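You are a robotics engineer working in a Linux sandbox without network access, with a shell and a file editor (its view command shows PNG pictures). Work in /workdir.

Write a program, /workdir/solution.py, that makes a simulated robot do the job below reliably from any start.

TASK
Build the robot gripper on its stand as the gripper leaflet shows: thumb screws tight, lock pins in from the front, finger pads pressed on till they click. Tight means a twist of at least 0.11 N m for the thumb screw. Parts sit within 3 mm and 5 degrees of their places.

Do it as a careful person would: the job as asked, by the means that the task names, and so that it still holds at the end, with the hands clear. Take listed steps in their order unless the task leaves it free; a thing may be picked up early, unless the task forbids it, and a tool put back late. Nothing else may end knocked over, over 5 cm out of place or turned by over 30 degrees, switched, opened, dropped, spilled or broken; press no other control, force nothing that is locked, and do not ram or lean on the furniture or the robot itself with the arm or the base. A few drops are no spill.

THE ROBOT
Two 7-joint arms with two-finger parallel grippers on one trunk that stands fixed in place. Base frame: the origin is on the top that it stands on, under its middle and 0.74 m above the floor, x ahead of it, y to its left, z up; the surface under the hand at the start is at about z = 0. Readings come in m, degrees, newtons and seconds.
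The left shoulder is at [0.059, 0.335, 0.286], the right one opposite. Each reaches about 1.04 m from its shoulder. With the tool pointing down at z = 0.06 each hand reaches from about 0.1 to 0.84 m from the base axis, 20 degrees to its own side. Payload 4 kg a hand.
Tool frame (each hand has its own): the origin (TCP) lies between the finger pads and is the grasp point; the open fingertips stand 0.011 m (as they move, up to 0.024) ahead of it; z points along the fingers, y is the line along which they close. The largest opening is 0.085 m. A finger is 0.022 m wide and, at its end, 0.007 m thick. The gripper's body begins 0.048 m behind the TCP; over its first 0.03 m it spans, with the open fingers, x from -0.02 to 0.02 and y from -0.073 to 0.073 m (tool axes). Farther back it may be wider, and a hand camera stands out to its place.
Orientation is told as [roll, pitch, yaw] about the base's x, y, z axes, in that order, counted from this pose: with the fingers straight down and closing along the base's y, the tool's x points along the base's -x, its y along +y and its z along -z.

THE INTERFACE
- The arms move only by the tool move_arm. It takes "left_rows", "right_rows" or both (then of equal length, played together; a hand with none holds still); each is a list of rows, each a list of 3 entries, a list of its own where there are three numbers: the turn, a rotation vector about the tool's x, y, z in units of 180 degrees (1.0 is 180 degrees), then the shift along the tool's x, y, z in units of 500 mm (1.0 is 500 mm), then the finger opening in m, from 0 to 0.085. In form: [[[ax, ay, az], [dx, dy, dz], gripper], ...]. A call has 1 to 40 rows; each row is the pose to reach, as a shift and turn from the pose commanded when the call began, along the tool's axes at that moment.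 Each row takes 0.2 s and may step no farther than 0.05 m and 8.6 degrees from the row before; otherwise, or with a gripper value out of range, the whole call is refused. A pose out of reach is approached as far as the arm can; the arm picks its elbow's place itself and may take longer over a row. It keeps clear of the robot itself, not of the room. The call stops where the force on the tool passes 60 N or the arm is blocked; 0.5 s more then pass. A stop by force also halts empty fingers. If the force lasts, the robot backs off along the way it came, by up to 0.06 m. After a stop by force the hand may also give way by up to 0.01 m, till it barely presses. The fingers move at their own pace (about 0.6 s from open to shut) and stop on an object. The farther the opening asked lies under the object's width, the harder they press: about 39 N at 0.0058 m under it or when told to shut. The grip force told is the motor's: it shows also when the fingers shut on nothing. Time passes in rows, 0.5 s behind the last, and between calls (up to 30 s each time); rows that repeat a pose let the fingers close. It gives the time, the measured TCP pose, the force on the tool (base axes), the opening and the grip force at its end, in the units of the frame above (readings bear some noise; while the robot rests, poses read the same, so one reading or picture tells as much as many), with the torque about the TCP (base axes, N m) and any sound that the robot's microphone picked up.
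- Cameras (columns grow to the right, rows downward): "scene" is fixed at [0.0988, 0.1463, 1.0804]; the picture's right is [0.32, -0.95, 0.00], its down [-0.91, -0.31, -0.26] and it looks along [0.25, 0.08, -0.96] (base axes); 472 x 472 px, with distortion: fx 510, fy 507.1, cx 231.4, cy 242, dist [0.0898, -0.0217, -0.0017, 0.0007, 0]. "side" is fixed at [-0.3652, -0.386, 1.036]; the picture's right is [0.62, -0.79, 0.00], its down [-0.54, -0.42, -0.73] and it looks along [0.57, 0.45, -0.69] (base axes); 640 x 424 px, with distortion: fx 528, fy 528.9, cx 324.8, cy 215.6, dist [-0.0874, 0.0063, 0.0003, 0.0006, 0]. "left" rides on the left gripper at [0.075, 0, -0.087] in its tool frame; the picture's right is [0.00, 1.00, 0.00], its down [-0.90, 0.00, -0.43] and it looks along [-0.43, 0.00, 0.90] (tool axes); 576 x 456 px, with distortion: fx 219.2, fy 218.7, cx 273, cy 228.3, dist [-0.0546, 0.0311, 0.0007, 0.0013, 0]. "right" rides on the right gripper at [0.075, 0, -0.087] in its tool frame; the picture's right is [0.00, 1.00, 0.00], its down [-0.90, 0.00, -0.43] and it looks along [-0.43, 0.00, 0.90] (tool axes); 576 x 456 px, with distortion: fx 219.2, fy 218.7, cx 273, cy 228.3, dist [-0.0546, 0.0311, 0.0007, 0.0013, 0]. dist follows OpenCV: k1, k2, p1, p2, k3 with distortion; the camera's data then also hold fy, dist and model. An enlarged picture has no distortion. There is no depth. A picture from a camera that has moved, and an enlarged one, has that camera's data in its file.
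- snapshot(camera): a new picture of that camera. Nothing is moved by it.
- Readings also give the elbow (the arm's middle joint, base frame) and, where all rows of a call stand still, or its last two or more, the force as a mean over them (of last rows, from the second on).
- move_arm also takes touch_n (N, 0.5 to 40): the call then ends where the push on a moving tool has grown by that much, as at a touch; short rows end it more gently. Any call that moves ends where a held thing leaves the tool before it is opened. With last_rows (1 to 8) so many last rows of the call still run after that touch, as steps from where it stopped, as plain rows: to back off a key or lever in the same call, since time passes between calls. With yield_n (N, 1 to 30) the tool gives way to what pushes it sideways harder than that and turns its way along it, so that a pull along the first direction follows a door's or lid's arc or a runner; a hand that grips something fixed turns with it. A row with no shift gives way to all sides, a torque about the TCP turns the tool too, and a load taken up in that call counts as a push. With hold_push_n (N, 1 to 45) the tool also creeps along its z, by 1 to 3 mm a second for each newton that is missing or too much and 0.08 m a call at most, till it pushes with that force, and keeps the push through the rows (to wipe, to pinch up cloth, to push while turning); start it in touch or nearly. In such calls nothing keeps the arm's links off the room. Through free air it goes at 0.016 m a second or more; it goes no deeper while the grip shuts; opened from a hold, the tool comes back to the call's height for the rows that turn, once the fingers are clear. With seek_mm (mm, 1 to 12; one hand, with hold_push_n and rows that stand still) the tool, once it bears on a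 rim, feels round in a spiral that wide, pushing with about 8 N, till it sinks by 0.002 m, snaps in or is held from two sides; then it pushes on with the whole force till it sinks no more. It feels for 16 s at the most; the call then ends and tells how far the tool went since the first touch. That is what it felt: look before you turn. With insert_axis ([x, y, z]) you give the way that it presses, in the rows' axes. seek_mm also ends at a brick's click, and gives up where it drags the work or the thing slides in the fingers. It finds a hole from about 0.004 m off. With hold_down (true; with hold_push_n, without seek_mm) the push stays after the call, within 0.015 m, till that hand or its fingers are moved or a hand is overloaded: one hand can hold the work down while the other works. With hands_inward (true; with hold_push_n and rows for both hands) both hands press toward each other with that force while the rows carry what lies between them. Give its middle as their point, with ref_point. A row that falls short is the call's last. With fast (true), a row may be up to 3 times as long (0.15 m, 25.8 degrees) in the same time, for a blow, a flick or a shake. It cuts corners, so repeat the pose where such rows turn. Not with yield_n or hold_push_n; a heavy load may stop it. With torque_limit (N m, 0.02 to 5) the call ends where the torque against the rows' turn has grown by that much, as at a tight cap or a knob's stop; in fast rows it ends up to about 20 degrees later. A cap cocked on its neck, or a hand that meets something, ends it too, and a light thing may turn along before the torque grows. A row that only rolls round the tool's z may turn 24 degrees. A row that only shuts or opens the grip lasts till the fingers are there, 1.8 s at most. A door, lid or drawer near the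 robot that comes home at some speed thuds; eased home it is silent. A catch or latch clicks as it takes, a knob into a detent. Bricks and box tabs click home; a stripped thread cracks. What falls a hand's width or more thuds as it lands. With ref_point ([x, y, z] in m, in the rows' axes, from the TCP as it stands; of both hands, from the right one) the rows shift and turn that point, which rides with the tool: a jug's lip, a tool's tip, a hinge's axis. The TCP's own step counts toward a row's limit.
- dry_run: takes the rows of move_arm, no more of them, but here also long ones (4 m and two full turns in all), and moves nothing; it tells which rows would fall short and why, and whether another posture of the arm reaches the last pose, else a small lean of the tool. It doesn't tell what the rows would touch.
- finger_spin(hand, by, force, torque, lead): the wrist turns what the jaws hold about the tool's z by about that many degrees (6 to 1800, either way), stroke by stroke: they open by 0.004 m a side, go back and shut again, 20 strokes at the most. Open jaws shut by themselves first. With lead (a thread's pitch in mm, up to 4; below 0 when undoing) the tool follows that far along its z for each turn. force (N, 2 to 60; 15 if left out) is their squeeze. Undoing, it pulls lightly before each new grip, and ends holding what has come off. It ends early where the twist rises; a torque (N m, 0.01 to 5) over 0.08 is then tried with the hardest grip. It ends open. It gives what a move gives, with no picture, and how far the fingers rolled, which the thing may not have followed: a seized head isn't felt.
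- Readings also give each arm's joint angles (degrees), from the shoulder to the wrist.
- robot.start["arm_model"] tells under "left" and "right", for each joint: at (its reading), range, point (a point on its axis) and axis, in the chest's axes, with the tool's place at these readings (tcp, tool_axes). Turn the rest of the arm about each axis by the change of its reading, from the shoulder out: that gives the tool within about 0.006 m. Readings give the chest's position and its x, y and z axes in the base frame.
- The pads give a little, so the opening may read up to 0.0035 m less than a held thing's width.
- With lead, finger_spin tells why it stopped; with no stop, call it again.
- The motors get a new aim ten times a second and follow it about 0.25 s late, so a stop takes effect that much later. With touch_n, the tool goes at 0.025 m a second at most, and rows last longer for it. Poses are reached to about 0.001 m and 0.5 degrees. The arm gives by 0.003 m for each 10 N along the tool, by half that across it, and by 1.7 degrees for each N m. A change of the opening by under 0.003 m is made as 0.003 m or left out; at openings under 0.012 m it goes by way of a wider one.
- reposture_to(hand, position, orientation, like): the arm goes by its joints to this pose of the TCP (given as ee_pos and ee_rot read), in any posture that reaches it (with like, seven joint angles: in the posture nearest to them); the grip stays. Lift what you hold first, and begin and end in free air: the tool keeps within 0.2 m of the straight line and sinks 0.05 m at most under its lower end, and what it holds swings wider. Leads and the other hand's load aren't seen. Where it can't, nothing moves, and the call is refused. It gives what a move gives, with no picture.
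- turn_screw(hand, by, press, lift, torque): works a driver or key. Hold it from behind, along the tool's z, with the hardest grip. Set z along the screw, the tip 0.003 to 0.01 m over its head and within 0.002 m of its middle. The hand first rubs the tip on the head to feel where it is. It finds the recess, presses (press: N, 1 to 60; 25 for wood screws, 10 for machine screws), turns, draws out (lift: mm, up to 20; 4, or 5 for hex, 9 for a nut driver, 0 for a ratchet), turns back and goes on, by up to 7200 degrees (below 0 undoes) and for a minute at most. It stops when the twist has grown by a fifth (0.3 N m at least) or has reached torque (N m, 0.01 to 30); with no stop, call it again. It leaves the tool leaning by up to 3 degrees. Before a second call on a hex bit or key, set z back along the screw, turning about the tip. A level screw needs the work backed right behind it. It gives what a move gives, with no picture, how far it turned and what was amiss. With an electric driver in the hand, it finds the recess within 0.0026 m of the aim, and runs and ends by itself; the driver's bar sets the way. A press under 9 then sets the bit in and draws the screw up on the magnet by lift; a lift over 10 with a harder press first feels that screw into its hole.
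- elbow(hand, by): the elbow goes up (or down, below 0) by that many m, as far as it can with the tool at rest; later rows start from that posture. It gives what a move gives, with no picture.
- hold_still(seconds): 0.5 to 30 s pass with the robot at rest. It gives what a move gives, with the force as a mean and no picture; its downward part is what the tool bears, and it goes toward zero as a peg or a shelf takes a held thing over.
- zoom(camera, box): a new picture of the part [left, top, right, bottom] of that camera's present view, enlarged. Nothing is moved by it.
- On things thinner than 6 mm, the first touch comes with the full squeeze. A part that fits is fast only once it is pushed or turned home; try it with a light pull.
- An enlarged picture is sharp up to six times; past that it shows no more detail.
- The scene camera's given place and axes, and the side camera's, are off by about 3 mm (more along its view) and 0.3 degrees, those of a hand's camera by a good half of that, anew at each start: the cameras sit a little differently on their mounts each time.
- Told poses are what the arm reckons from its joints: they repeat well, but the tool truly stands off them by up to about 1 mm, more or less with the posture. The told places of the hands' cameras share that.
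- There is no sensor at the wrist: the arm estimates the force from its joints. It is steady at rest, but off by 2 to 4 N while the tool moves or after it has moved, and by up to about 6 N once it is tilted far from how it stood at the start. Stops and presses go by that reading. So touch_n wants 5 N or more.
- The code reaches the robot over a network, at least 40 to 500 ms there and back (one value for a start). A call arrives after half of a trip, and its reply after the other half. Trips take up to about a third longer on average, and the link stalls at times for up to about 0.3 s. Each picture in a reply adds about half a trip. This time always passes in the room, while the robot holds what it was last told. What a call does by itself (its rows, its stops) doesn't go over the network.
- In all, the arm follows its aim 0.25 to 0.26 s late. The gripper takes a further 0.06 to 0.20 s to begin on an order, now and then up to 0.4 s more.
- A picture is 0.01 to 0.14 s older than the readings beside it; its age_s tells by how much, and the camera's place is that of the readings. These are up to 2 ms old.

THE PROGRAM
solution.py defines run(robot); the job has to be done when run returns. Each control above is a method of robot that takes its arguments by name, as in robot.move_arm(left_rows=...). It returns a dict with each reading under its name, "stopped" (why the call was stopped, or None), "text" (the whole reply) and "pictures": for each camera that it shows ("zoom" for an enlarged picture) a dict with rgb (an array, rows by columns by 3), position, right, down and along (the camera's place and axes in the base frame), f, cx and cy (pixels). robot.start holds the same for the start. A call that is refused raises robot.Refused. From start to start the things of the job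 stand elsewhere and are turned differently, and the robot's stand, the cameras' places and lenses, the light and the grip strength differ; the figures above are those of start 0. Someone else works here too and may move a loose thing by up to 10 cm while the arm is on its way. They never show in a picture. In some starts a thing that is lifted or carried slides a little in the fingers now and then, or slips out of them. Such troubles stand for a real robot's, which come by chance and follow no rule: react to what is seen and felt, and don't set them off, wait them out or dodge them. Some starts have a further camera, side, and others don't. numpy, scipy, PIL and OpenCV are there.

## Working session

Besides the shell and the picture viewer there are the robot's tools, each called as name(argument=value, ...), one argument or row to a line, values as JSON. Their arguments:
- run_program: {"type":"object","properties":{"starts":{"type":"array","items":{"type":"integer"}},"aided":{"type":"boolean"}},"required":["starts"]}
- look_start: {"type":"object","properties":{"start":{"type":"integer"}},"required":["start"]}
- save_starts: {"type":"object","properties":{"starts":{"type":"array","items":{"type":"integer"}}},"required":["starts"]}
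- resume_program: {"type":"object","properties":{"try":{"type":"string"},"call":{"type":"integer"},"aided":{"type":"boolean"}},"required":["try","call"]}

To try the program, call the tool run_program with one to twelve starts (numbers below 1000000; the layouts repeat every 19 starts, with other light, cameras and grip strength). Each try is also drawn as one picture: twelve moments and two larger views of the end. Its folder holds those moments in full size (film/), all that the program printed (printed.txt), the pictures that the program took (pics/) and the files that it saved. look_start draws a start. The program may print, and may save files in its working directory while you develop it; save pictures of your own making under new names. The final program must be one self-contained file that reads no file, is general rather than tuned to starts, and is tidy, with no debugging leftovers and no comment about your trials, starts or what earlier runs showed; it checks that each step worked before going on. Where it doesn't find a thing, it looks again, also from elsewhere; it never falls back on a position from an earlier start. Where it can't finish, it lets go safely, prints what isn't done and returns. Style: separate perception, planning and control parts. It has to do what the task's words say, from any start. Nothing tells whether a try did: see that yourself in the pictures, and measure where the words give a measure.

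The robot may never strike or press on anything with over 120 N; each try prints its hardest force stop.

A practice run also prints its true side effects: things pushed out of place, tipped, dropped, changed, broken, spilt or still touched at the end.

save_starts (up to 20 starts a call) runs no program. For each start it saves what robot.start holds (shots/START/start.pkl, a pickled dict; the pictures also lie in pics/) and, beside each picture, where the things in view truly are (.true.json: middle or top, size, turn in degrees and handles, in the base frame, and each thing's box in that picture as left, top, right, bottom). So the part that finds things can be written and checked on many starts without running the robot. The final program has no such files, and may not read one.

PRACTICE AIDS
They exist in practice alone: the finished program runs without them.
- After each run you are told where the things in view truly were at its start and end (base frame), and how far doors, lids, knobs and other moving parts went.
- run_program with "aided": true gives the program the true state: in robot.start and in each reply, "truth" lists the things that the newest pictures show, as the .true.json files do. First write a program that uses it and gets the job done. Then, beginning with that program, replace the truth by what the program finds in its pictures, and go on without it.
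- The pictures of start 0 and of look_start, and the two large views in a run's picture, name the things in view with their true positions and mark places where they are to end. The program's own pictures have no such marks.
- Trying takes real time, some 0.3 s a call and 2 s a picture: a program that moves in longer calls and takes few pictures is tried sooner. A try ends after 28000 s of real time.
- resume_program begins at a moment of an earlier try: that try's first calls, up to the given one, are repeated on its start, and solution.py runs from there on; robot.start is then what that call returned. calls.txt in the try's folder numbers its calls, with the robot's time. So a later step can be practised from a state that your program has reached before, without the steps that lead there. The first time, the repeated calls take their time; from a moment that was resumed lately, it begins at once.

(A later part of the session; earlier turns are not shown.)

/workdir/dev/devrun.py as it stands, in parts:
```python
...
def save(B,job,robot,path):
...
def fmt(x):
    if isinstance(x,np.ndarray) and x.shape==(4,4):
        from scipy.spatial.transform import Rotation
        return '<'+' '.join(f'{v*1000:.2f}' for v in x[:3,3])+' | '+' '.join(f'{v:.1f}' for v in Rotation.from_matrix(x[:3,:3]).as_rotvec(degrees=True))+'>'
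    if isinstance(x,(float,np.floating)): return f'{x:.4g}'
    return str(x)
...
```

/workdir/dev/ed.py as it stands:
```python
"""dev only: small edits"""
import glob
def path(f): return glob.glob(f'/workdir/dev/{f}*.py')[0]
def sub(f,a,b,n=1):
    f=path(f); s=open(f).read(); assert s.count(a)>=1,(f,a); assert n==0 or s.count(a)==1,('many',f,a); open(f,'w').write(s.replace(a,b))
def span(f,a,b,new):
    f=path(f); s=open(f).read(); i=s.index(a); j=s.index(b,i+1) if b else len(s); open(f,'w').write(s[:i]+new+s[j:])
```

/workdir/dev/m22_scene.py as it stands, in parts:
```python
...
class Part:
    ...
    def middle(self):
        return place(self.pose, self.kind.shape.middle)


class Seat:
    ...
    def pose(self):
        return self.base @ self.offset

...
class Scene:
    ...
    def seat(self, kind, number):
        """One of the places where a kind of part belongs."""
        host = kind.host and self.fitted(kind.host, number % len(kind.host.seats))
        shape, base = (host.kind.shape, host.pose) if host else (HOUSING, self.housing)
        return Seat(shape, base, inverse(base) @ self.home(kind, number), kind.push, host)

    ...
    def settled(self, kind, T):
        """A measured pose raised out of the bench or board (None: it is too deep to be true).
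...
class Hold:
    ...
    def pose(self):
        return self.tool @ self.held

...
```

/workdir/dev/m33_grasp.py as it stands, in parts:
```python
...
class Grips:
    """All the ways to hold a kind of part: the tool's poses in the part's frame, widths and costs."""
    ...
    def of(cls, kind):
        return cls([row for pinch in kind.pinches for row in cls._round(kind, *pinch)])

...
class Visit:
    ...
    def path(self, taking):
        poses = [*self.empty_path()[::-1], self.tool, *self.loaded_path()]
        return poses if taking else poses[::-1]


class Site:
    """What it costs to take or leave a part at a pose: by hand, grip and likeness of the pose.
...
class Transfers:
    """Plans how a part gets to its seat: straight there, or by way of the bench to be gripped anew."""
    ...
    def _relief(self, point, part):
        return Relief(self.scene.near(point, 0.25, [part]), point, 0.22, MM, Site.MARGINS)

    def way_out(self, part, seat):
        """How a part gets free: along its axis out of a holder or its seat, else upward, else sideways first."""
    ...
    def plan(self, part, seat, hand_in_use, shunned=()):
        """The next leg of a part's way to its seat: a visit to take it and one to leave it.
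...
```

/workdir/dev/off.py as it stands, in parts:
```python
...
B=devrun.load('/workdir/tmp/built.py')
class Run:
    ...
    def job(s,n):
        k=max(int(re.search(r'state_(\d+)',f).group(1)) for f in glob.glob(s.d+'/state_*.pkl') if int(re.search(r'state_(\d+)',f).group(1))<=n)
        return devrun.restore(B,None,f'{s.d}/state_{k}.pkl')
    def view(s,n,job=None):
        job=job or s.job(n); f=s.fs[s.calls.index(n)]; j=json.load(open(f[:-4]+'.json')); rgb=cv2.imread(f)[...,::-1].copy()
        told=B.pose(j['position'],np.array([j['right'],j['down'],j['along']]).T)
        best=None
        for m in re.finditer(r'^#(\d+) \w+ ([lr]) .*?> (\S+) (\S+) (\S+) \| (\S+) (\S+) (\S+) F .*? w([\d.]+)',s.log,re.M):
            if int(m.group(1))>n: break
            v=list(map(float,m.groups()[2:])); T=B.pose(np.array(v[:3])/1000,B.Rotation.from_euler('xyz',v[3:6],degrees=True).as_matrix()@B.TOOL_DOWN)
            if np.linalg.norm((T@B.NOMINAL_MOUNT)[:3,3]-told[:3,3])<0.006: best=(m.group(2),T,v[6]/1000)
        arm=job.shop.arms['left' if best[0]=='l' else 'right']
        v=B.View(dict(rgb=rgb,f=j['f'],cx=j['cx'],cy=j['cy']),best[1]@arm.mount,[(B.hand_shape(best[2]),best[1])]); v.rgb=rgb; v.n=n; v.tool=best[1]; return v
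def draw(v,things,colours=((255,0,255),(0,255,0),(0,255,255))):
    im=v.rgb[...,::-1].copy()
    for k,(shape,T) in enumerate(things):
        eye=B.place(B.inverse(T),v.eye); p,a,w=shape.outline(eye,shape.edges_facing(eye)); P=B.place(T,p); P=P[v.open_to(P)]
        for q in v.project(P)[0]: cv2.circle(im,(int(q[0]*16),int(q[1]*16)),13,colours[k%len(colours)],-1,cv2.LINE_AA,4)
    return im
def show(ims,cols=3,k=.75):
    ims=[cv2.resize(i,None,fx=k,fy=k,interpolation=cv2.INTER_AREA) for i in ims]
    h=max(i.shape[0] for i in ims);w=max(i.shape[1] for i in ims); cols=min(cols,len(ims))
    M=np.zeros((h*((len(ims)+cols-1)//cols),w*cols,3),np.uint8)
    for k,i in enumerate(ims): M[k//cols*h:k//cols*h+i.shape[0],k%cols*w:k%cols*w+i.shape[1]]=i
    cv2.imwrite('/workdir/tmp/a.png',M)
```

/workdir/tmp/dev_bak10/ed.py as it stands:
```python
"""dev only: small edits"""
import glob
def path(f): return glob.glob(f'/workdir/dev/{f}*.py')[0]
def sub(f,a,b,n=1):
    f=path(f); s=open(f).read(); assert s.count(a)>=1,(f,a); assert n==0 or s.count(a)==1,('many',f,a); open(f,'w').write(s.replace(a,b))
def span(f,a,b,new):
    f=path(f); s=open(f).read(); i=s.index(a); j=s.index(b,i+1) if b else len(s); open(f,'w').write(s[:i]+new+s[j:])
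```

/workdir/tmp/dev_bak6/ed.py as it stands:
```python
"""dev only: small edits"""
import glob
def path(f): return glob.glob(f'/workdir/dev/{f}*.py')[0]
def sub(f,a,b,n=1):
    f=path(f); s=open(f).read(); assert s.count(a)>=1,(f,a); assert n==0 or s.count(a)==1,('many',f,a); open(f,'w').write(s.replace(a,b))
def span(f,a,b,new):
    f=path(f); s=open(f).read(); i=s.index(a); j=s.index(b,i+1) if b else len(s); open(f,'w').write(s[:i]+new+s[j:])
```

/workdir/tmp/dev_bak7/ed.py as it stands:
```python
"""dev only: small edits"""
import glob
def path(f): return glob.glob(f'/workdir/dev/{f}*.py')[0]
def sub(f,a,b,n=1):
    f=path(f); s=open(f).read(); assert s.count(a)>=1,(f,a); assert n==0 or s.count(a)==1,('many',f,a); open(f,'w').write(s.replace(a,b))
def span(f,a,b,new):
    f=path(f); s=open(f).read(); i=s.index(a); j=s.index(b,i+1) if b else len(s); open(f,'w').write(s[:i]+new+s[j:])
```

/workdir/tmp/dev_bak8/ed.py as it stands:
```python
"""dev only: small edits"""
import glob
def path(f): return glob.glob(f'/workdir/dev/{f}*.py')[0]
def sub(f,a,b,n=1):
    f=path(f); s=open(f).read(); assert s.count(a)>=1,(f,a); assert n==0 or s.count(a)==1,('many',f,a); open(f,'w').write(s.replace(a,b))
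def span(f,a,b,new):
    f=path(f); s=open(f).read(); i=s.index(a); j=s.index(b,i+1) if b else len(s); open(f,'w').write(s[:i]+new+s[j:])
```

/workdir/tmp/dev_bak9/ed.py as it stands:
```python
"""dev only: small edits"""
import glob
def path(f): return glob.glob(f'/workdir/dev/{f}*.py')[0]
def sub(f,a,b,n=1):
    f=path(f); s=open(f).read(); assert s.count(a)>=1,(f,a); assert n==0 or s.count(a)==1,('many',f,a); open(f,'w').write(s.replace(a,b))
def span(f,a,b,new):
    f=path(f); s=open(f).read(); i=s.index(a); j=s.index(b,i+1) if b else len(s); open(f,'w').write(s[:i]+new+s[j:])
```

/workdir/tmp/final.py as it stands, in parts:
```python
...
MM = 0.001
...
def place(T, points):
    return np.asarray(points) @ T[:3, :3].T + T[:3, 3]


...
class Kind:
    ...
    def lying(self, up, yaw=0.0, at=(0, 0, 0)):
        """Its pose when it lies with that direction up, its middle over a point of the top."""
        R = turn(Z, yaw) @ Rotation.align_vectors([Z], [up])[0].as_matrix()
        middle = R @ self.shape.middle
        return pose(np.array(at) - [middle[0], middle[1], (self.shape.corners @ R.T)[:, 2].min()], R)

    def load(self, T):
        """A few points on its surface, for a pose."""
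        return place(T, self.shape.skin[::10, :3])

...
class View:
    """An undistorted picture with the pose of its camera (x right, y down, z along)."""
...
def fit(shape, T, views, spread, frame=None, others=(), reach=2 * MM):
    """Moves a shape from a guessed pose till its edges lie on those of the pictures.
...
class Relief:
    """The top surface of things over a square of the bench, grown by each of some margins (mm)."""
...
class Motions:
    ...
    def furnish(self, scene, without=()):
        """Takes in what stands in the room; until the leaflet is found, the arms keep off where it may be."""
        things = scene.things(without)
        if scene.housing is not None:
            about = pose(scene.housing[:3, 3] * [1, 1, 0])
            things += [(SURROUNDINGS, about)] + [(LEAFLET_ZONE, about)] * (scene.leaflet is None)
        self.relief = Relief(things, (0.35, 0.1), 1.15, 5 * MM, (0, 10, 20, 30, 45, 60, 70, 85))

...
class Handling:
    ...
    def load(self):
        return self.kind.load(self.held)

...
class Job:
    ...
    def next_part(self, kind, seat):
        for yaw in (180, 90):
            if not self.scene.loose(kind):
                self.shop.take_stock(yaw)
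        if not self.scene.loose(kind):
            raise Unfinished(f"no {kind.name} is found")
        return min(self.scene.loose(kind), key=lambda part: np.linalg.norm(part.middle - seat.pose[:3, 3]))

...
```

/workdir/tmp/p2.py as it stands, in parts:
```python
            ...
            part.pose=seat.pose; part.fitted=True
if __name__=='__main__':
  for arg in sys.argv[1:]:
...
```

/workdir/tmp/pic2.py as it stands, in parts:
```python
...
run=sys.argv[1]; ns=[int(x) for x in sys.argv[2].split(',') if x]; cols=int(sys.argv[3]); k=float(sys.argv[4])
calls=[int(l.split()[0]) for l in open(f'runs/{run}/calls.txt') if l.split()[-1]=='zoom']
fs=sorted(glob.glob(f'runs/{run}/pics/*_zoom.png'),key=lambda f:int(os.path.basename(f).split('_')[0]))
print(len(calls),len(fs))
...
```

```bash
cd /workdir; cat tmp/mc.py; sed -n 95,196p dev/m22_scene.py
```

```text
import sys; sys.path.insert(0,'/workdir/dev')
from off import *
import time,io,contextlib
runs=['044_start2010','044_start2012','044_start2015','044_start2019','044_start2020','044_start2023','044_start2025','044_start2028','043_start2002','043_start2007']
def cases(kindname,count):
    rng=np.random.default_rng(len(kindname))
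    for i in range(count):
        run=runs[i%len(runs)]; r=Run(run)
        k,n=re.findall(rf'^==== {kindname} (\d) \(state_(\d+)\)',r.log,re.M)[0]
        job=r.job(int(n)); sc=job.scene; kind=next(K for K in B.STEPS if K.name==kindname)
        seat=sc.seat(kind,0); part=job.next_part(kind,seat); a,b=part.middle,seat.pose[:3,3]
        others=sc.things([part]); 
        for _ in range(3000):
            p=a+(b-a)*rng.random()+rng.normal(0,.06,3); p[2]=0
            w=np.array([t for _,t in kind.rests]); up=kind.rests[rng.choice(len(w),p=w/w.sum())][0]
            p[2]=B.BOARD_TOP*(sc.board_under(p) is not None)
            T=kind.lying(up,rng.uniform(0,360),p); skin=B.place(T,kind.shape.skin[::3,:3])
            near=lambda m,dz=0: any(s.filled(B.place(B.inverse(P),skin[skin[:,2]>p[2]+dz]),m).any() for s,P in others)
            rel=job.transfers._relief(p,part)
            if near(-0.0003) or (rel.gap(skin+0.001*B.Z)<0).any(): continue
            if (rel.gap(skin[skin[:,2]>p[2]+.002]+0.012*B.Z)<0.012).any() or rng.random()<.05: break
        part.pose=T
        yield run,job,part,seat,up
if os.environ.get("OLD"):
    for K in B.STEPS: K.pinches=[p for p in K.pinches if p[2]<4]
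for kindname in sys.argv[2:]:
    bad=0;t=time.time()
    for i,(run,job,part,seat,up) in enumerate(cases(kindname,int(sys.argv[1]))):
        try:
            with contextlib.redirect_stdout(io.StringIO()): job.transfers.plan(part,seat,'left',[])
        except B.Trouble:
            bad+=1; sc=job.scene; m=part.middle
            print('  ',kindname,i,run[-4:],'up',up.round(1),'vs housing',((m-sc.housing[:3,3])[:2]*1e3).round(),'leaflet y',round(B.place(B.inverse(sc.leaflet),m)[1]*1e3),'board',sc.board_under(m),flush=True)
    print(kindname,'fails',bad,'of',sys.argv[1],round(time.time()-t),'s',flush=True)
    def holders(self, kind):
        """The places on the boards that are made to hold a kind of part."""
        if kind is CAMERA:
            return [Seat(CRADLE, board, offset, 0) for board in self.boards[:1] for offset in CRADLE_SEATS]
        return [Seat(HOLDERS, board, HOLDER_SEATS[kind], 0) for board in self.boards if kind in (PIN, SCREW, SENSOR)]

    def holder_of(self, part):
        return next((holder for holder in self.holders(part.kind) if holder.holds(part)), None)

    def find_housing(self, overheads):
        found = search(HOUSING, fixture_stances(HOUSING_TOP, range(-30, 31, 3)), overheads,
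                       (np.array([0.35, 0.1]), np.array([0.35, 0.7])), 1, self.things())
        if found and found[0].score > 0.5:
            self.housing = found[0].pose

    def find_fixtures(self, overheads):
        """Measures the housing better and looks for the boards and the leaflet, if they aren't known yet."""
        self.housing = fit(HOUSING, self.housing, views_of(HOUSING, self.housing, overheads, 8),
                           (2, 2, 0.02, 0.02, 0.02, 1)).pose
        if len(self.boards) < 2:
            found = search(BOARD, fixture_stances(0, range(-46, 47, 2)), overheads, self.area,
                           2 - len(self.boards), self.things())
            self.boards = sorted(self.boards + [s.pose for s in found if s.score > LIKELY], key=lambda T: T[1, 3])
        if self.leaflet is None:
            behind = self.housing[:2, 3] + [0.22, 0], np.array([0.16, 0.3])
            found = search(LOWEST_PANELS, fixture_stances(0, range(-30, 31)), overheads, behind, 1, self.things())
            if found and found[0].score > 0.3:
                slides = np.array([found[0].pose @ pose(x * X) for x in np.arange(-0.2, 0.2, 0.002)])
                self.leaflet = slides[np.argmax(sum(o.without([]).rate(LOWEST_PANELS, slides) for o in overheads))]

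    def forget(self, part):
        self.parts = [other for other in self.parts if other is not part]
        self.refuted.append(part)

    def unclaimed(self, kind, T):
        return all(overlap(kind.shape, T, part.kind.shape, part.pose) < 0.15 for part in self.parts)

    def settled(self, kind, T):
        """A measured pose raised out of the bench or board (None: it is too deep to be true).

        The cover, whose faces are alike, counts as lying face up.
        """
        if kind is COVER and T[2, 2] < 0:
            T = T @ pose(2 * COVER.shape.middle, turn(X, 180))
        lowest = min(place(T, kind.shape.corners), key=lambda corner: corner[2])
        floor = BOARD_TOP * (self.board_under(lowest) is not None and lowest[2] > BOARD_TOP / 2)
        return shifted(T, Z * max(0.0, floor - lowest[2])) if lowest[2] > -0.008 else None

    def accept(self, kind, sightings, least):
        """Adds the best sightings as missing parts; one counts less where such a part has been refuted."""
        def merit(s):
            middle = place(s.pose, kind.shape.middle)
            return s.score - 0.1 * sum(part.kind is kind and np.linalg.norm(part.middle - middle) < 0.015
                                       for part in self.refuted)

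        for s in sorted(sightings, key=merit, reverse=True):
            T = self.settled(kind, s.pose)
            if merit(s) > least and self.missing(kind) and T is not None and self.unclaimed(kind, T):
                self.parts.append(Part(kind, T))
                note("found", kind.name, s.score, T)

    def find_in_holders(self, overheads):
        for (kind, held_at), board in itertools.product(HOLDER_SEATS.items(), self.boards):
            guess = board @ held_at
            views = views_of(kind.shape, guess, overheads)
            if views and self.missing(kind):
                self.accept(kind, [fit(kind.shape, guess, views, (1.5, 1.5, 0.5, 1, 1, 1), None,
                                       self.near(guess[:3, 3], 0.05), 1.5 * MM)], 0.45)

    def find_in_seats(self, kind, views):
        for number in range(len(kind.seats)):
            part = Part(kind, self.home(kind, number))
            if self.missing(kind) and not self.fitted(kind, number) and self.misfit(part, number, views) is not None:
                self.parts.append(part)

    def find_loose(self, kind, overheads, area, rounds=2, on_housing=False):
        """Adds the kind's parts that are seen for sure and gives the doubtful finds.

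        The first round tries the usual ways to lie, the second all steady ones, the third any way.
        """
        doubtful, level = [], HOUSING_TOP if on_housing else 0.004
        for ups in kind.ways_to_lie[:rounds]:
            if ups and self.missing(kind):
                others = [(shape, T) for shape, T in self.things(board=HOLDERS)
                          if not (on_housing and shape in (HOUSING, COVER.shape))]
                found = search(kind.shape, stances_of(kind, ups, overheads[0].cell, level), overheads, area,
                               self.missing(kind) + 1, others, (-14 if on_housing else -4, 22), 5)
                self.accept(kind, found, SURE)
                doubtful += found
        return [s for s in distinct(kind.shape, doubtful) if self.unclaimed(kind, s.pose)]

    def measure(self, shape, T, views, spread, without=(), reach=2 * MM):
        """Fits a thing anew, with all else that is known hiding it."""
        others = [(s, P) for s, P in self.near(place(T, shape.middle), shape.radius + 0.08, without) if P is not T]
        return fit(shape, T, views, spread, None, others, reach)

    def measure_seat(self, seat, views, without=()):
        spread = (1, 1, 0.6, 0.5, 0.5, 1) if seat.host else (1, 1, 0.6, 0.1, 0.1, 0.3)
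        found = views and self.measure(seat.shape, seat.base, views, spread, [*without, seat.host], 1.5 * MM)
        if found and found.edges > 0.4:
            seat.base = found.pose
```

```bash
cd /workdir; cat > tmp/r9.py <<'E'
import sys; sys.path.insert(0,'/workdir/dev')
from off import *
import time
r=Run('043_start2002'); n=int(re.findall(r'^==== rack 1 \(state_(\d+)\)',r.log,re.M)[0]); job=r.job(n); sc=job.scene
run='045_start3009'
calls=[int(l.split()[0]) for l in open(f'runs/{run}/calls.txt') if l.split()[-1]=='zoom']
fs=sorted(glob.glob(f'runs/{run}/pics/*_zoom.png'),key=lambda f:int(os.path.basename(f).split('_')[0]))
def view(n):
    f=fs[calls.index(n)]; j=json.load(open(f[:-4]+'.json')); rgb=cv2.imread(f)[...,::-1].copy()
    v=B.View(dict(rgb=rgb,f=j['f'],cx=j['cx'],cy=j['cy']),B.pose(j['position'],np.array([j['right'],j['down'],j['along']]).T),[]); v.rgb=rgb; return v
K=B.RACK; seat=sc.seat(K,1); part=job.next_part(K,seat)
if __name__=='__main__':
    print(fmt(sc.housing)); print([(u.round(2),round(t)) for u,t in K.rests]); print([len(w) for w in K.ways_to_lie])
    vs=[view(n) for n in (220,226,232,238)]
    best=[]
    for up,_ in K.rests:
        for yaw in range(0,360,15):
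            T=K.lying(up,yaw,(0.289,0.041,0))
            best.append((B.fit(K.shape,T,vs[:2],(4,4,1,2,2,8),None,[],3*B.MM),up)) if abs(up[2])<.5 else None
    best.sort(key=lambda s:-s[0].score)
    for s,up in best[:5]: print(round(s.score,2),round(s.edges,2),up.round(2),(s.pose[2,:3]).round(2),B.place(s.pose,K.shape.middle).round(4))
    T=best[0][0].pose; np.save('tmp/T9.npy',T)
    show([draw(v,[(K.shape,T)]) for v in vs],4,.6)
    part.pose=T; t=time.time()
    try:
        a,b,c=job.transfers.plan(part,seat,'right',[]); print(a.hand,fmt(a.tool),a.width,a.opening,c,time.time()-t)
    except B.Trouble as e: print('trouble',e)
E
timeout 200 python tmp/r9.py 2>&1 | tail -20; grep -n "def rack_shape" -A16 dev/m11_parts.py
```

```text
<357.39 59.95 70.00 | 0.0 0.0 -90.0>
[(array([0., 0., 1.]), 52), (array([-0.  ,  0.87, -0.49]), 23), (array([-0.39, -0.  , -0.92]), 8), (array([-0.,  1., -0.]), 6), (array([-0.35, -0.94,  0.  ]), 6), (array([1., 0., 0.]), 4)]
[1, 5, 64]
0.7 0.7 [-0.35 -0.94  0.  ] [-0.36 -0.93  0.  ] [0.2878 0.0419 0.0043]
0.7 0.7 [-0.35 -0.94  0.  ] [-0.36 -0.93  0.  ] [0.2878 0.0419 0.0043]
0.69 0.69 [-0.35 -0.94  0.  ] [-0.36 -0.93  0.01] [0.2878 0.042  0.0043]
0.33 0.33 [1. 0. 0.] [ 1.    0.08 -0.06] [0.284  0.046  0.0352]
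0.29 0.29 [-0.  1. -0.] [0.03 1.   0.04] [0.2891 0.0428 0.0157]
trouble the rack can't be gripped as it seems to lie
48:def rack_shape():
49-    """A rack: origin under its post, the bar along x."""
50-    tooth = np.array([(side * width / 2, y, z) for width, y in ((5.2, -14.6), (1.3, -10.3))
51-                      for side in (-1, 1) for z in (0, 11.5)])
52-    return Shape([Solid(block((-8.9, 62.9), (-21.7, -14.6), (0, 11.5)), "steel", 0.3),
53-                  Solid(block((-8.9, 8.9), (-14.6, 7.9), (0, 11.5)), "steel", 0.3),
54-                  *[Solid(tooth + (13 + 2 * np.pi * n) * X, "steel") for n in range(8)],
55-                  Solid(block(11.9, 15.9, (11.5, 35.8)), "steel", 0.8),
56-                  Solid(cross_rod(5.4, (-7.95, 7.95), (0, 26.7)), "hole")])
57-
58-
59-def cover_shape():
60-    pieces = [Solid(block(148, 54, (0, 4.8)), "green", 1.0), Solid(rod(14.35, (0, 4.8)), "hole")]
61-    for x in (-1, 1):
62-        pieces += [Solid(rod(6.4, (0, 4.8), (64 * x, 0)), "hole"),
63-                   Solid(block((22.65 * x, 47.3 * x), 16.6, (0, 4.8)), "hole")]
64-    return Shape(pieces, 2.0)
```

View /workdir/tmp/a.png

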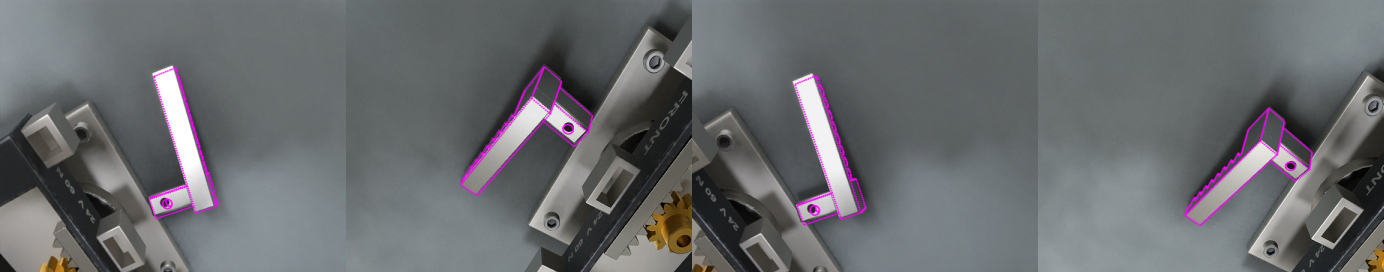

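```bash
cd /workdir; sed -n 89,118p dev/m12_kinds.py; sed -n 1,75p dev/m33_grasp.py; cat dev/devrun.py | sed -n 1,60p | grep -n "def load\|def restore" -A14
```

```text
PINION = Kind("pinion", pinion_shape(), 12,
              [((14, 3, (11, 23.3)), 0, 0), ((27, 3, (0, 11)), 0, 2)],
              [seat(0, 0, -11.8)], None, 12.5, 8)
RACK = Kind("rack", rack_shape(), 1,
            [((11.9, 15, (11.5, 35)), 0, 0), ((11, 15.9, (11.5, 35)), 1, 0.5), ((17.8, (-8, 7.9), (0, 11.5)), 0, 3)],
            seat_pair(35, 0, -11.8), None, 12, 8)
COVER = Kind("cover", cover_shape(), 2,
             [(((x - 11, x + 11), 54, (0, 4.8)), 1, abs(x) / 40) for x in (0, -30, 30)],
             [seat(0, 0, 0)], None, 24, 8, 6)
SCREW = Kind("thumb screw", screw_shape(), 24,
             [((19.9, 3, (23, 34.5)), 0, 0), ((11, 3, (11.5, 21.5)), 0, 1.5)],
             seat_pair(64, 0, -6.2), COVER, 11, 5, 5)
FINGER = Kind("finger", finger_shape(), 1,
              [(((2, 21), 18.8, (36, 50)), 1, 0), (((11, 18.9), 13, (50.2, 67.5)), 0, 0.5),
               ((20, 25.8, (2, 23)), 1, 1), ((22, 23, (2, 23)), 0, 4)],
              seat_pair(35, 0, 6), RACK, 19, 10)
PIN = Kind("lock pin", pin_shape(), 24,
           [((12.8, 3, (1, 15)), 0, 0)],
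           [seat(x, -12.4, 14.85) @ pose(rotation=turn(X, 90)) for x in (-35, 35)], FINGER, 27, 9, snaps=3)
PAD = Kind("finger pad", pad_shape(), 2,
           [((14.7, 18, (2, 20.5)), 0, 0), ((12, 20.9, (2, 20.5)), 1, 0.2), ((12, 18, (0, 22)), 2, 10)],
           seat_pair(20.05, 0, 55.8), FINGER, 18, 32, snaps=3)
SENSOR = Kind("sensor", sensor_shape(), 2,
              [((12, 8, (20, 39)), 0, 0), ((10, 10, (20, 39)), 1, 0.3),
               ((12, 8, (1, 20)), 0, 10), ((10, 10, (1, 20)), 1, 10), ((7, 7, (0, 49)), 2, 10)],
              seat_pair(62, -32.9, -24), None, 15, 8)
CAMERA = Kind("wrist camera", camera_shape(), 1,
              [((43.7, 17, (2, 20)), 0, 0), ((40, 19.9, (2, 20)), 1, 0.5),
               ((17.9, (1.5, 8.5), (-15, -1)), 0, 1.5), *[((x, 17, (0, 22.2)), 2, 2) for x in ((-21, -10), (10, 21))]],
              [seat(0, -37.9, -9.8)], None, 16, 8)
from m32_motion import *
# ---8<---
class Grips:
    """All the ways to hold a kind of part: the tool's poses in the part's frame, widths and costs."""

    LEANS = np.array([0, 4, 7, 11, 15, 22, *range(30, 181, 15)])
    SHORTS = np.array([-5, -3, -1.5, 1, 3.5, 6, 9, 13]) * MM
    ASIDES = np.array([0, 3, -3, 6, -6, 10, -10, 15, -15]) * MM

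    def __init__(self, rows):
        self.tools, self.widths, self.costs = (np.array(column) for column in zip(*rows))

    @classmethod
    @functools.cache
    def of(cls, kind):
        return cls([row for pinch in kind.pinches for row in cls._round(kind, *pinch)])

    @classmethod
    def _round(cls, kind, box, axis, cost):
        corners = block(*box) * MM
        low, high, closing = corners.min(0), corners.max(0), np.eye(3)[axis]
        middle, width = (low + high) / 2, (high - low)[axis]
        face = (np.random.default_rng(0).random((600, 3)) - 0.5) * (high - low) * (1 - closing)
        for lean in cls.LEANS if kind.turns % 2 == 0 else np.r_[cls.LEANS, -cls.LEANS[1:-1]]:
            forward = turn(closing, lean) @ (X if axis == 2 else -Z)
            R = np.c_[np.cross(closing, forward), closing, forward]
            across, ahead, skin = face @ R[:, 0], face @ forward, (kind.shape.skin[:, :3] - middle) @ R
            least_bite = min(2.5 * MM, 0.3 * np.ptp(skin[:, 2]))
            for tip, aside in itertools.product(ahead.max() - cls.SHORTS, cls.ASIDES):
                touched = (np.abs(across - aside) < 10.5 * MM) & (ahead < tip - 0.5 * MM) & (ahead > tip - 28 * MM)
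                if touched.mean() < 0.15:
                    continue
                span, bite = np.hypot(np.ptp(across[touched]), np.ptp(ahead[touched])), tip - ahead[touched].mean()
                off_centre = np.hypot(across[touched].mean() - aside, min(0, bite - 6 * MM))
                offset = np.array([aside, 0, tip - fingertip(width)])
                if span > 6 * MM and bite > least_bite and cls._has_room(skin - offset, width):
                    total = (cost + 0.25 * max(0.0, 13 - span / MM) + 0.15 * off_centre / MM
                             + 0.8 * (1 - touched.mean()) + 0.2 * max(0.0, 12 - (tip - ahead.min()) / MM))
                    yield from ((pose(middle + R @ offset, R @ turn(Z, flip)), width, total) for flip in (0, 180))

    @staticmethod
    def _has_room(skin, width):
        """Whether all of the part that lies behind the fingertips fits between the pads, links and palm."""
        tip = fingertip(width)
        within = skin[(skin[:, 2] < tip) & (np.abs(skin[:, 0]) < np.where(skin[:, 2] < tip - 0.036, 0.022, 0.012))]
        room = np.interp(within[:, 2], [-0.0775, tip - 0.0445, tip - 0.036],
                         [0.004, width / 2 - MM, width / 2 + 0.6 * MM])
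        return np.all((np.abs(within[:, 1]) < room) & (within[:, 2] > -0.046))

    def alike(self, n):
        """Which grips are turned as a given one is."""
        return np.abs(self.tools[:, :3, :3] - self.tools[n, :3, :3]).max((1, 2)) < 1e-6


class Visit:
    """A hand's call at a part's place: it comes empty and leaves with the part, or the other way round.

    way holds the offsets by which the part leaves that place, height is how high the loaded hand goes from there.
    """

    BACK = 0.06

    def __init__(self, hand, part_pose, grip, width, opening, way):
        self.hand, self.part_pose, self.grip, self.width = hand, part_pose, grip, width
        self.opening, self.way, self.height, self.posture = opening, way, CRUISE, None

    @property
    def tool(self):
        return self.part_pose @ self.grip

    def empty_path(self):
        back = self.tool @ pose((0, 0, -self.BACK))
        return [back, cruising(back)]

    def loaded_path(self):
6:def load(name='built.py'):
7-    src=build.build(); spec=importlib.util.spec_from_loader('built',None); B=importlib.util.module_from_spec(spec)
8-    open(name,'w').write(src); sys.modules['built']=B; exec(compile(src,os.path.abspath(name),'exec'),B.__dict__); return B
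9-def named(B): return {id(v):k for k,v in B.__dict__.items() if isinstance(v,(B.Kind,B.Shape))}
10-def save(B,job,robot,path):
11-    names=named(B)
12-    class P(pickle.Pickler):
13-        def persistent_id(s,o):
14-            if o is robot: return 'robot'
15-            if isinstance(o,(B.Relief,B.Site,B.Hold)): return 'none'
16-            if isinstance(o,dict) and 'pictures' in o and o['pictures']: return ('reading',{k:v for k,v in o.items() if k not in('pictures','truth')})
17-            return names.get(id(o))
18-    with open(path,'wb') as f: P(f).dump(job)
19:def restore(B,robot,path):
20-    class U(pickle.Unpickler):
21-        def persistent_load(s,p): return p[1] if isinstance(p,tuple) else robot if p=='robot' else None if p=='none' else getattr(B,p)
22-    return U(open(path,'rb')).load()
23-def fmt(x):
24-    if isinstance(x,np.ndarray) and x.shape==(4,4):
25-        from scipy.spatial.transform import Rotation
26-        return '<'+' '.join(f'{v*1000:.2f}' for v in x[:3,3])+' | '+' '.join(f'{v:.1f}' for v in Rotation.from_matrix(x[:3,:3]).as_rotvec(degrees=True))+'>'
27-    if isinstance(x,(float,np.floating)): return f'{x:.4g}'
28-    return str(x)
29-def dumper(B,robot):
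30-    import cv2
31-    names=named(B); os.makedirs('dump',exist_ok=True); count=[0]
32-    class P(pickle.Pickler):
33-        def persistent_id(s,o):
```

```bash
cd /workdir; cp -r dev tmp/dev_bak11; python - <<'E'
import sys; sys.path.insert(0,'dev')
from ed import sub
sub('m12',"""            [((11.9, 15, (11.5, 35)), 0, 0), ((11, 15.9, (11.5, 35)), 1, 0.5), ((17.8, (-8, 7.9), (0, 11.5)), 0, 3)],
""","""            [((11.9, 15, (11.5, 35)), 0, 0), ((11, 15.9, (11.5, 35)), 1, 0.5), ((17.8, (-8, 7.9), (0, 11.5)), 0, 3),
             *[(((x, x + 20), (-21.7, -10.3), (0, 11.5)), axis, 10 + x / 20) for x in (14, 38) for axis in (1, 2)]],
""")
E
cat > tmp/r9b.py <<'E'
import sys; sys.path.insert(0,'/workdir/tmp')
from r9 import *
t=time.time(); print(len(B.Grips.of(K).costs),time.time()-t)
old=part.pose
for T in (np.load('tmp/T9.npy'),old):
    part.pose=sc.settled(K,T); t=time.time()
    try:
        a,b,c=job.transfers.plan(part,seat,'right',[]); print(a.hand,fmt(a.tool),'grip',fmt(a.grip),a.width,a.opening,[w.round(3) for w in a.way],c,time.time()-t); print(' leave',fmt(b.part_pose),b.part_pose[2,:3].round(2),fmt(b.tool))
    except B.Trouble as e: print('trouble',e)
E
(timeout 100 python tmp/r9b.py 2>&1 | tail -20; timeout 150 python tmp/mc.py 30 rack 2>&1 | tail) & (sed 's/p\[2\]<4/p[2]<10/; s/^from off import \*/from off import */' tmp/mc.py > tmp/mc_old.py; sleep 5; OLD=1 timeout 170 python tmp/mc_old.py 30 rack > tmp/mc_old.txt 2>&1); wait; echo OLD; cat tmp/mc_old.txt
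```

```text
11594 1.0866973400115967
trouble the rack can't be gripped as it seems to lie
right <175.87 56.05 42.27 | -150.2 -96.9 -0.9> grip <0.00 0.00 42.01 | 127.3 -127.3 0.0> 0.0119 0.0229 [array([0.  , 0.  , 0.02])] <built.Seat object at 0x7f9b441eaa50> 0.33528757095336914
 leave <357.37 24.30 58.19 | 0.0 -0.0 90.0> [0. 0. 1.] <357.38 24.29 100.20 | -180.0 0.0 0.0>
   rack 0 2010 up [1. 0. 0.] vs housing [ -49. -113.] leaflet y -207 board None
   rack 1 2012 up [-0.   0.9 -0.5] vs housing [90. 39.] leaflet y -71 board None
rack fails 2 of 30 25 s
OLD
   rack 0 2010 up [1. 0. 0.] vs housing [ -49. -113.] leaflet y -207 board None
   rack 1 2012 up [-0.   0.9 -0.5] vs housing [90. 39.] leaflet y -71 board None
rack fails 2 of 30 21 s
```

```bash
cd /workdir; sed -n 76,186p dev/m33_grasp.py; sed -n 207,268p dev/m33_grasp.py;  sed -n 289,308p dev/m33_grasp.py
```

```text
        out = [shifted(self.tool, offset) for offset in self.way]
        return [*out, cruising(out[-1], self.height)]

    def path(self, taking):
        poses = [*self.empty_path()[::-1], self.tool, *self.loaded_path()]
        return poses if taking else poses[::-1]


class Site:
    """What it costs to take or leave a part at a pose: by hand, grip and likeness of the pose.

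    The costs are low guesses at first, and made true for those grips that come into question.
    It costs extra if the hand's camera is behind a seat's mouth, from where a tilt of the part hardly shows.
    rest is the site at which a part that is left here comes to lie.
    """

    STEEPEST, BLIND = 62, 4.0
    MARGINS = (0, 1, 2, 3, 5, 8, 12)

    def __init__(self, kind, T, relief, way, spare, motions=None, seat=None, grips=None):
        self.kind, self.grips = kind, grips or Grips.of(kind)
        self.relief, self.motions, self.seat = relief, motions, seat
        self.poses, self.way, self.spare, self.rest = T @ kind.likenesses, np.array(way), spare, self
        upward = np.einsum("lj,gjk->glk", self.poses[:, 2, :3], self.grips.tools[:, :3, :3])
        tilt, sight = (np.degrees(np.arccos(np.clip(upward @ v, -1, 1))) for v in (-Z, unit(NOMINAL_MOUNT[:3, 3])))
        cost = np.where(tilt < self.STEEPEST, (tilt / 36) ** 2 + tilt / 45 + np.maximum(0, sight - 55) / 15, np.inf)
        if seat:
            cameras = self.grips.tools[:, :3, :3] @ NOMINAL_MOUNT[:3, 3]
            cost += self.BLIND * (cameras @ (self.way[0] @ self.poses[:, :3, :3]).T < 0)
        self.cost, self.checked = np.array([cost, cost]), np.isinf(cost).all(1)

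    def shun(self, tool):
        """Raises the cost of the grips that are close to a pose of the tool."""
        self.cost += 3 * (np.abs(self.poses @ self.grips.tools[:, None] - tool)[..., :3, :].max((2, 3)) < 0.2)

    def check(self, chosen):
        """Adds what crowding and the arm's posture cost to some grips; false if they all had it."""
        new = np.setdiff1d(chosen, np.flatnonzero(self.checked))
        self.checked[new] = True
        for width in np.unique(self.grips.widths[new]):
            same = new[self.grips.widths[new] == width]
            rows, likenesses = np.nonzero(np.isfinite(self.cost[:, same]).any(0))
            tools = self.poses[likenesses] @ self.grips.tools[same[rows]]
            self.cost[:, same[rows], likenesses] += self._crowding(tools, width)
            if self.motions:
                self.cost[:, same[rows], likenesses] += [self.motions.strain(hand, tools) for hand in HANDS]
        return len(new) > 0

    def _crowding(self, tools, width):
        wide, gap = width + self.spare, np.full(len(tools), 0.005)
        checks = ([(wide, True, 0, 0), (wide, False, 0, 0), (width, False, 0, 0)]
                  + [(wide, False, back, 0) for back in (0.012, 0.03, Visit.BACK)]
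                  + [(width, False, 0, offset * share) for offset in self.way for share in (0.5, 1)])
        for opening, coarse, back, offset in checks:
            points, margins = hand_points(round(opening / MM), coarse)
            for batch in np.array_split(np.flatnonzero(gap >= 0), len(tools) // 50 + 1):
                gaps = self.relief.gap(carried(tools[batch], points - back * Z) + offset) - margins
                gap[batch] = np.minimum(gap[batch], gaps.min(1, initial=1) + 1e-6)
        return np.where(gap < 0, np.inf, np.interp(gap / MM, (0, 1, 2, 3, 5), (5, 1.8, 0.8, 0.3, 0)))

    def visit(self, h, n, taking):
        """The cheapest visit with a hand and grip, if the arm can follow it; if not, it is struck off."""
        likeness, width = np.argmin(self.cost[h, n]), self.grips.widths[n]
        visit = Visit(HANDS[h], self.poses[likeness], self.grips.tools[n], width, width + self.spare, self.way)
        if not self.seat:
            visit.height = self.motions.carrying_height(visit.loaded_path()[-2], width,
                                                        self.kind.load(inverse(visit.grip)))
        route = self.motions.route(visit.hand, visit.path(taking)) if np.isfinite(self.cost[h, n, likeness]) else None
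        if route is None:
            self.cost[h, self.grips.alike(n), likeness] = np.inf
            return None
        visit.posture = route[0]
        return visit

    def best_visit(self, hands, taking):
        """The cheapest visit of all with one of some hands (None: there is none)."""
        allowed = np.where(np.isin(HANDS, hands), 0, np.inf)[:, None]
        while True:
            leg = Leg(self, self, self.grips.costs + self.cost.min(2) + allowed)
            if np.isinf(leg.cost):
                return None
            visit = None if leg.check() else self.visit(leg.h, leg.n, taking)
            if visit:
                return visit


class Leg:
    """A part's move in one grip from one site to the next, with the cheapest hand and grip for it."""

    def __init__(self, start, end, costs):
        self.start, self.end, self.costs = start, end, costs
        self.h, self.n = np.unravel_index(np.argmin(costs), costs.shape)
        self.cost = costs[self.h, self.n]

    def check(self):
        """Has the cheapest grips checked at both sites; false if the very cheapest already was."""
        chosen = np.argsort(self.costs.min(0))[:6 + 100 // len(self.start.poses)]
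        unchecked = [site for site in (self.start, self.end) if not site.checked[self.n]]
        return any([site.check(chosen) for site in unchecked])


class Transfers:
    """Plans how a part gets to its seat: straight there, or by way of the bench to be gripped anew."""

    TAKING, LEAVING, DETOUR, HAND_CHANGE = 0.011, 0.005, 8.0, 0.4

    def __init__(self, motions, scene):
        self.motions, self.scene = motions, scene

    def _relief(self, point, part):
        return Relief(self.scene.near(point, 0.25, [part]), point, 0.22, MM, Site.MARGINS)
        return min([upward, *sideways], key=touches)

    def free_spots(self, count, hand):
        """Bare places on the bench for a hand, roomy ones near the stand first."""
        middle, half = self.scene.area
        spots = np.mgrid[-1:1:40j, -1:1:56j].reshape(2, -1).T * (half - 0.07) + middle
        room = np.max([r * (self.motions.relief.gap(np.c_[spots, np.full(len(spots), r + MM)]) >= r - 1e-6)
                       for r in (0.045, 0.06, 0.07, 0.085)], 0)
        near_arm = np.linalg.norm(spots - self.motions.arms[hand].shoulder[:2], axis=1)
        cost = np.linalg.norm(spots - middle, axis=1) - 8 * room + 3 * np.abs(np.clip(near_arm, 0.36, 0.55) - near_arm)
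        cost[room == 0] = np.inf
        for _ in range(count):
            best = np.argmin(cost)
            if np.isfinite(cost[best]):
                yield np.r_[spots[best], 0]
            cost[np.linalg.norm(spots - spots[best], axis=1) < 0.1] = np.inf

    @staticmethod
    @functools.cache
    def _bare_bench(kind):
        """A site on an empty bench for each steady way to lie, and as a last resort one just over it."""
        bare, sites = Relief([], (0, 0), 0.01, MM, Site.MARGINS), []
        for up, tips in kind.steady_rests:
            on, over = (Site(kind, kind.lying(up, at=height * Z), bare, [0.02 * Z], Transfers.TAKING)
                        for height in (0, 0.006))
            on.cost += 30 / tips
            over.cost += 30 / tips + 10
            over.rest = on
            sites += [on, over]
        return sites

    def _cheapest_legs(self, start, stops, end):
        """The cheapest chain of legs from one site to another by way of any of the stops."""
        origins = [start, *dict.fromkeys(stop.rest for stop in stops)]
        costs = {site: site.cost.min(2) for site in (*origins, *stops, end)}
        legs = {(a, b): Leg(a, b, start.grips.costs + costs[a] + costs[b])
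                for a in origins for b in (*stops, end) if a is not b.rest}
        chains = {a: [legs[a, end]] for a in origins}
        for _ in range(3):
            chains = {a: min([chain, *[[legs[a, b], *chains[b.rest]] for b in stops if b.rest is not a]],
                             key=lambda chain: sum(leg.cost + self.DETOUR for leg in chain))
                      for a, chain in chains.items()}
        return chains[start]

    def _set_down(self, part, leg, onward):
        """A visit that ends a leg on the bench such that the next leg can begin there."""
        for spot in self.free_spots(6, HANDS[leg.h]):
            relief, options = self._relief(spot, part), []
            for yaw in range(0, 360, 30):
                T = pose(spot, turn(Z, yaw)) @ leg.end.poses[0]
                site = Site(part.kind, T, relief, [0.02 * Z], self.TAKING, self.motions)
                site.check([leg.n, onward.n])
                options += [(site.cost[leg.h, leg.n].min() + site.cost[h, onward.n].min()
                             + self.HAND_CHANGE * (h != leg.h), site, h)
                            for h in ([onward.h] if onward.end.seat else [0, 1])]
            for cost, site, h in sorted(options, key=lambda option: option[0])[:4]:
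                leaving = site.visit(leg.h, leg.n, False) if np.isfinite(cost) else None
                if leaving and site.visit(h, onward.n, True):
                    return leaving
        return None

    def seat_site(self, part, seat, grips=None):

    def nudge(self, part, offset):
        """A visit that grips a fitted part to slide it by an offset (None: there is no room)."""
        self.motions.furnish(self.scene)
        return Site(part.kind, part.pose, self._relief(part.middle, part), [offset], 0.008,
                    self.motions).best_visit(HANDS, True)

    def _holder_site(self, part, holder):
        site = self.seat_site(part, holder)
        if part.kind is CAMERA:
            site.rest = Site(CAMERA, holder.pose @ CRADLE_SAG, site.relief, site.way, self.TAKING, self.motions)
        return site

    def _stops(self, part):
        """Where a part can be left to be gripped anew: in a free upright holder, or on the bench."""
        free = [holder for holder in self.scene.holders(part.kind) if holder.pose[2, 2] > 0.9 and all(
            np.linalg.norm(other.middle - holder.pose[:3, 3]) > 0.5 * other.kind.shape.radius + 0.02
            for other in self.scene.parts if other is not part)]
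        return [self._holder_site(part, holder) for holder in free] + self._bare_bench(part.kind)
```

```bash
cd /workdir; cat > tmp/r9c.py <<'E'
import sys; sys.path.insert(0,'/workdir/tmp')
from r9 import *
tr=job.transfers; G=B.Grips.of(K)
part.pose=sc.settled(K,np.load('tmp/T9.npy')); print(fmt(part.pose),part.middle)
tr.motions.furnish(sc)
way=tr.way_out(part,seat); print(way)
s=B.Site(K,part.pose,tr._relief(part.middle,part),way,tr.TAKING,tr.motions)
print({k:getattr(v,'shape',None) for k,v in s.__dict__.items()})
print('finite',np.isfinite(s.cost).sum(-1).sum(-1), np.unique(G.costs[np.isfinite(s.cost).any((0,2))].round()))
print([ (round(p.middle[0],3),round(p.middle[1],3),p.kind.name) for p in sc.parts if np.linalg.norm(p.middle-part.middle)<.15])
E
timeout 100 python tmp/r9c.py 2>&1 | tail -20
```

```text
<274.24 71.98 11.36 | -47.8 82.8 -60.0> [0.2878 0.0419 0.008 ]
[array([0.  , 0.  , 0.02])]
{'kind': <built.Shape object at 0x7f14acbea580>, 'grips': None, 'relief': None, 'motions': None, 'seat': None, 'poses': (1, 4, 4), 'way': (1, 3), 'spare': None, 'rest': None, 'cost': (2, 11594, 1), 'checked': (11594,)}
finite [1730 1730] [ 0.  1.  2.  3.  4.  5.  6. 11. 12. 13. 14. 15. 16.]
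[(np.float64(0.357), np.float64(0.06), 'pinion'), (np.float64(0.288), np.float64(0.042), 'rack'), (np.float64(0.351), np.float64(0.069), 'rack')]
```

```bash
cd /workdir; python - <<'E'
import sys; sys.path.insert(0,'dev')
from ed import sub
sub('m33','''        """A site on an empty bench for each steady way to lie, and as a last resort one just over it."""
        bare, sites = Relief([], (0, 0), 0.01, MM, Site.MARGINS), []
        for up, tips in kind.steady_rests:
            on, over = (Site(kind, kind.lying(up, at=height * Z), bare, [0.02 * Z], Transfers.TAKING)
                        for height in (0, 0.006))
            on.cost += 30 / tips
            over.cost += 30 / tips + 10
            over.rest = on
            sites += [on, over]
        return sites
''','''        """Sites on an empty bench: for each steady way to lie, and as last resorts just over it or in a shaky way."""
        bare, sites = Relief([], (0, 0), 0.01, MM, Site.MARGINS), []

        def site(up, height, cost):
            sites.append(Site(kind, kind.lying(up, at=height * Z), bare, [0.02 * Z], Transfers.TAKING))
            sites[-1].cost += cost
            return sites[-1]

        for up, tips in kind.steady_rests:
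            on, over = site(up, 0, 30 / tips), site(up, 0.006, 30 / tips + 10)
            over.rest = on
        for up, tips in kind.rests:
            if tips <= kind.STEADY:
                site(up, 0, 30 / tips + 25)
        return sites
''')
sub('m12','''    def __init__(self, name, shape, turns, pinches''','''    STEADY = 6

    def __init__(self, name, shape, turns, pinches''')
sub('m12',"""if rest[1] > 6), key=lambda rest: -round(rest[0][2], 1))""","""if rest[1] > self.STEADY),
                      key=lambda rest: -round(rest[0][2], 1))""")
E
cat >> tmp/r9b.py <<'E'
for k in B.STEPS: print(k.name,[(u.round(1).tolist(),round(t,1)) for u,t in k.rests])
E
timeout 100 python tmp/r9b.py 2>&1 | tail -20
```

```text
11594 1.0757417678833008
right <274.70 37.84 39.92 | -133.5 -114.6 -7.6> grip <20.99 -38.82 5.75 | 15.7 119.3 119.3> 0.0115 0.0225 [array([0.  , 0.  , 0.02])] None 1.4884192943572998
 leave <158.26 84.15 10.51 | -84.3 31.5 0.0> [-0.35 -0.94  0.  ] <191.42 77.90 39.54 | -31.0 -171.8 -1.5>
right <175.87 56.05 42.27 | -150.2 -96.9 -0.9> grip <0.00 0.00 42.01 | 127.3 -127.3 0.0> 0.0119 0.0229 [array([0.  , 0.  , 0.02])] <built.Seat object at 0x7f889c1f6a50> 0.36336517333984375
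 leave <357.37 24.30 58.19 | 0.0 -0.0 90.0> [0. 0. 1.] <357.38 24.29 100.20 | -180.0 0.0 0.0>
pinion [([-0.0, -0.0, 1.0], np.float64(56.9)), ([-0.0, -0.0, -1.0], np.float64(22.2)), ([1.0, 0.3, -0.0], np.float64(9.7)), ([0.9, 0.2, -0.5], np.float64(9.1)), ([1.0, -0.0, 0.0], np.float64(2.3))]
rack [([0.0, 0.0, 1.0], np.float64(52.4)), ([-0.0, 0.9, -0.5], np.float64(23.3)), ([-0.4, -0.0, -0.9], np.float64(7.9)), ([-0.0, 1.0, -0.0], np.float64(6.2)), ([-0.3, -0.9, 0.0], np.float64(5.8)), ([1.0, 0.0, 0.0], np.float64(3.7))]
cover [([0.0, 0.0, 1.0], np.float64(85.0)), ([0.0, 0.0, -1.0], np.float64(84.9)), ([-0.0, 1.0, -0.0], np.float64(5.0))]
thumb screw [([0.0, -0.0, 1.0], np.float64(6.6)), ([-0.0, 0.0, -1.0], np.float64(40.9)), ([1.0, 0.1, 0.0], np.float64(7.5)), ([0.9, 0.1, 0.3], np.float64(7.2))]
finger [([-0.0, -0.0, 1.0], np.float64(12.4)), ([-1.0, -0.0, 0.2], np.float64(41.5)), ([0.9, 0.0, -0.4], np.float64(38.8)), ([-0.0, -1.0, -0.1], np.float64(22.7)), ([-0.0, 1.0, -0.1], np.float64(22.5))]
lock pin [([0.0, -0.0, 1.0], np.float64(2.7)), ([0.0, 0.0, -1.0], np.float64(21.3)), ([1.0, 0.1, 0.0], np.float64(7.5)), ([0.4, 0.1, -0.9], np.float64(2.1))]
finger pad [([0.0, 0.0, 1.0], np.float64(32.1)), ([1.0, 0.0, 0.0], np.float64(54.5)), ([0.0, 0.0, -1.0], np.float64(35.5)), ([-0.0, 1.0, -0.0], np.float64(35.1))]
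sensor [([0.0, 0.0, 1.0], np.float64(12.9)), ([-0.0, 1.0, -0.0], np.float64(50.2)), ([1.0, 0.0, 0.0], np.float64(39.8)), ([0.0, -0.0, -1.0], np.float64(7.8))]
wrist camera [([0.0, -1.0, 0.0], np.float64(43.1)), ([-0.0, 1.0, -0.0], np.float64(40.1)), ([-1.0, 0.0, -0.0], np.float64(22.2)), ([1.0, 0.0, 0.0], np.float64(21.8)), ([0.0, 0.0, -1.0], np.float64(20.9)), ([-0.8, -0.0, 0.6], np.float64(15.3)), ([0.8, -0.0, 0.6], np.float64(14.7))]
```

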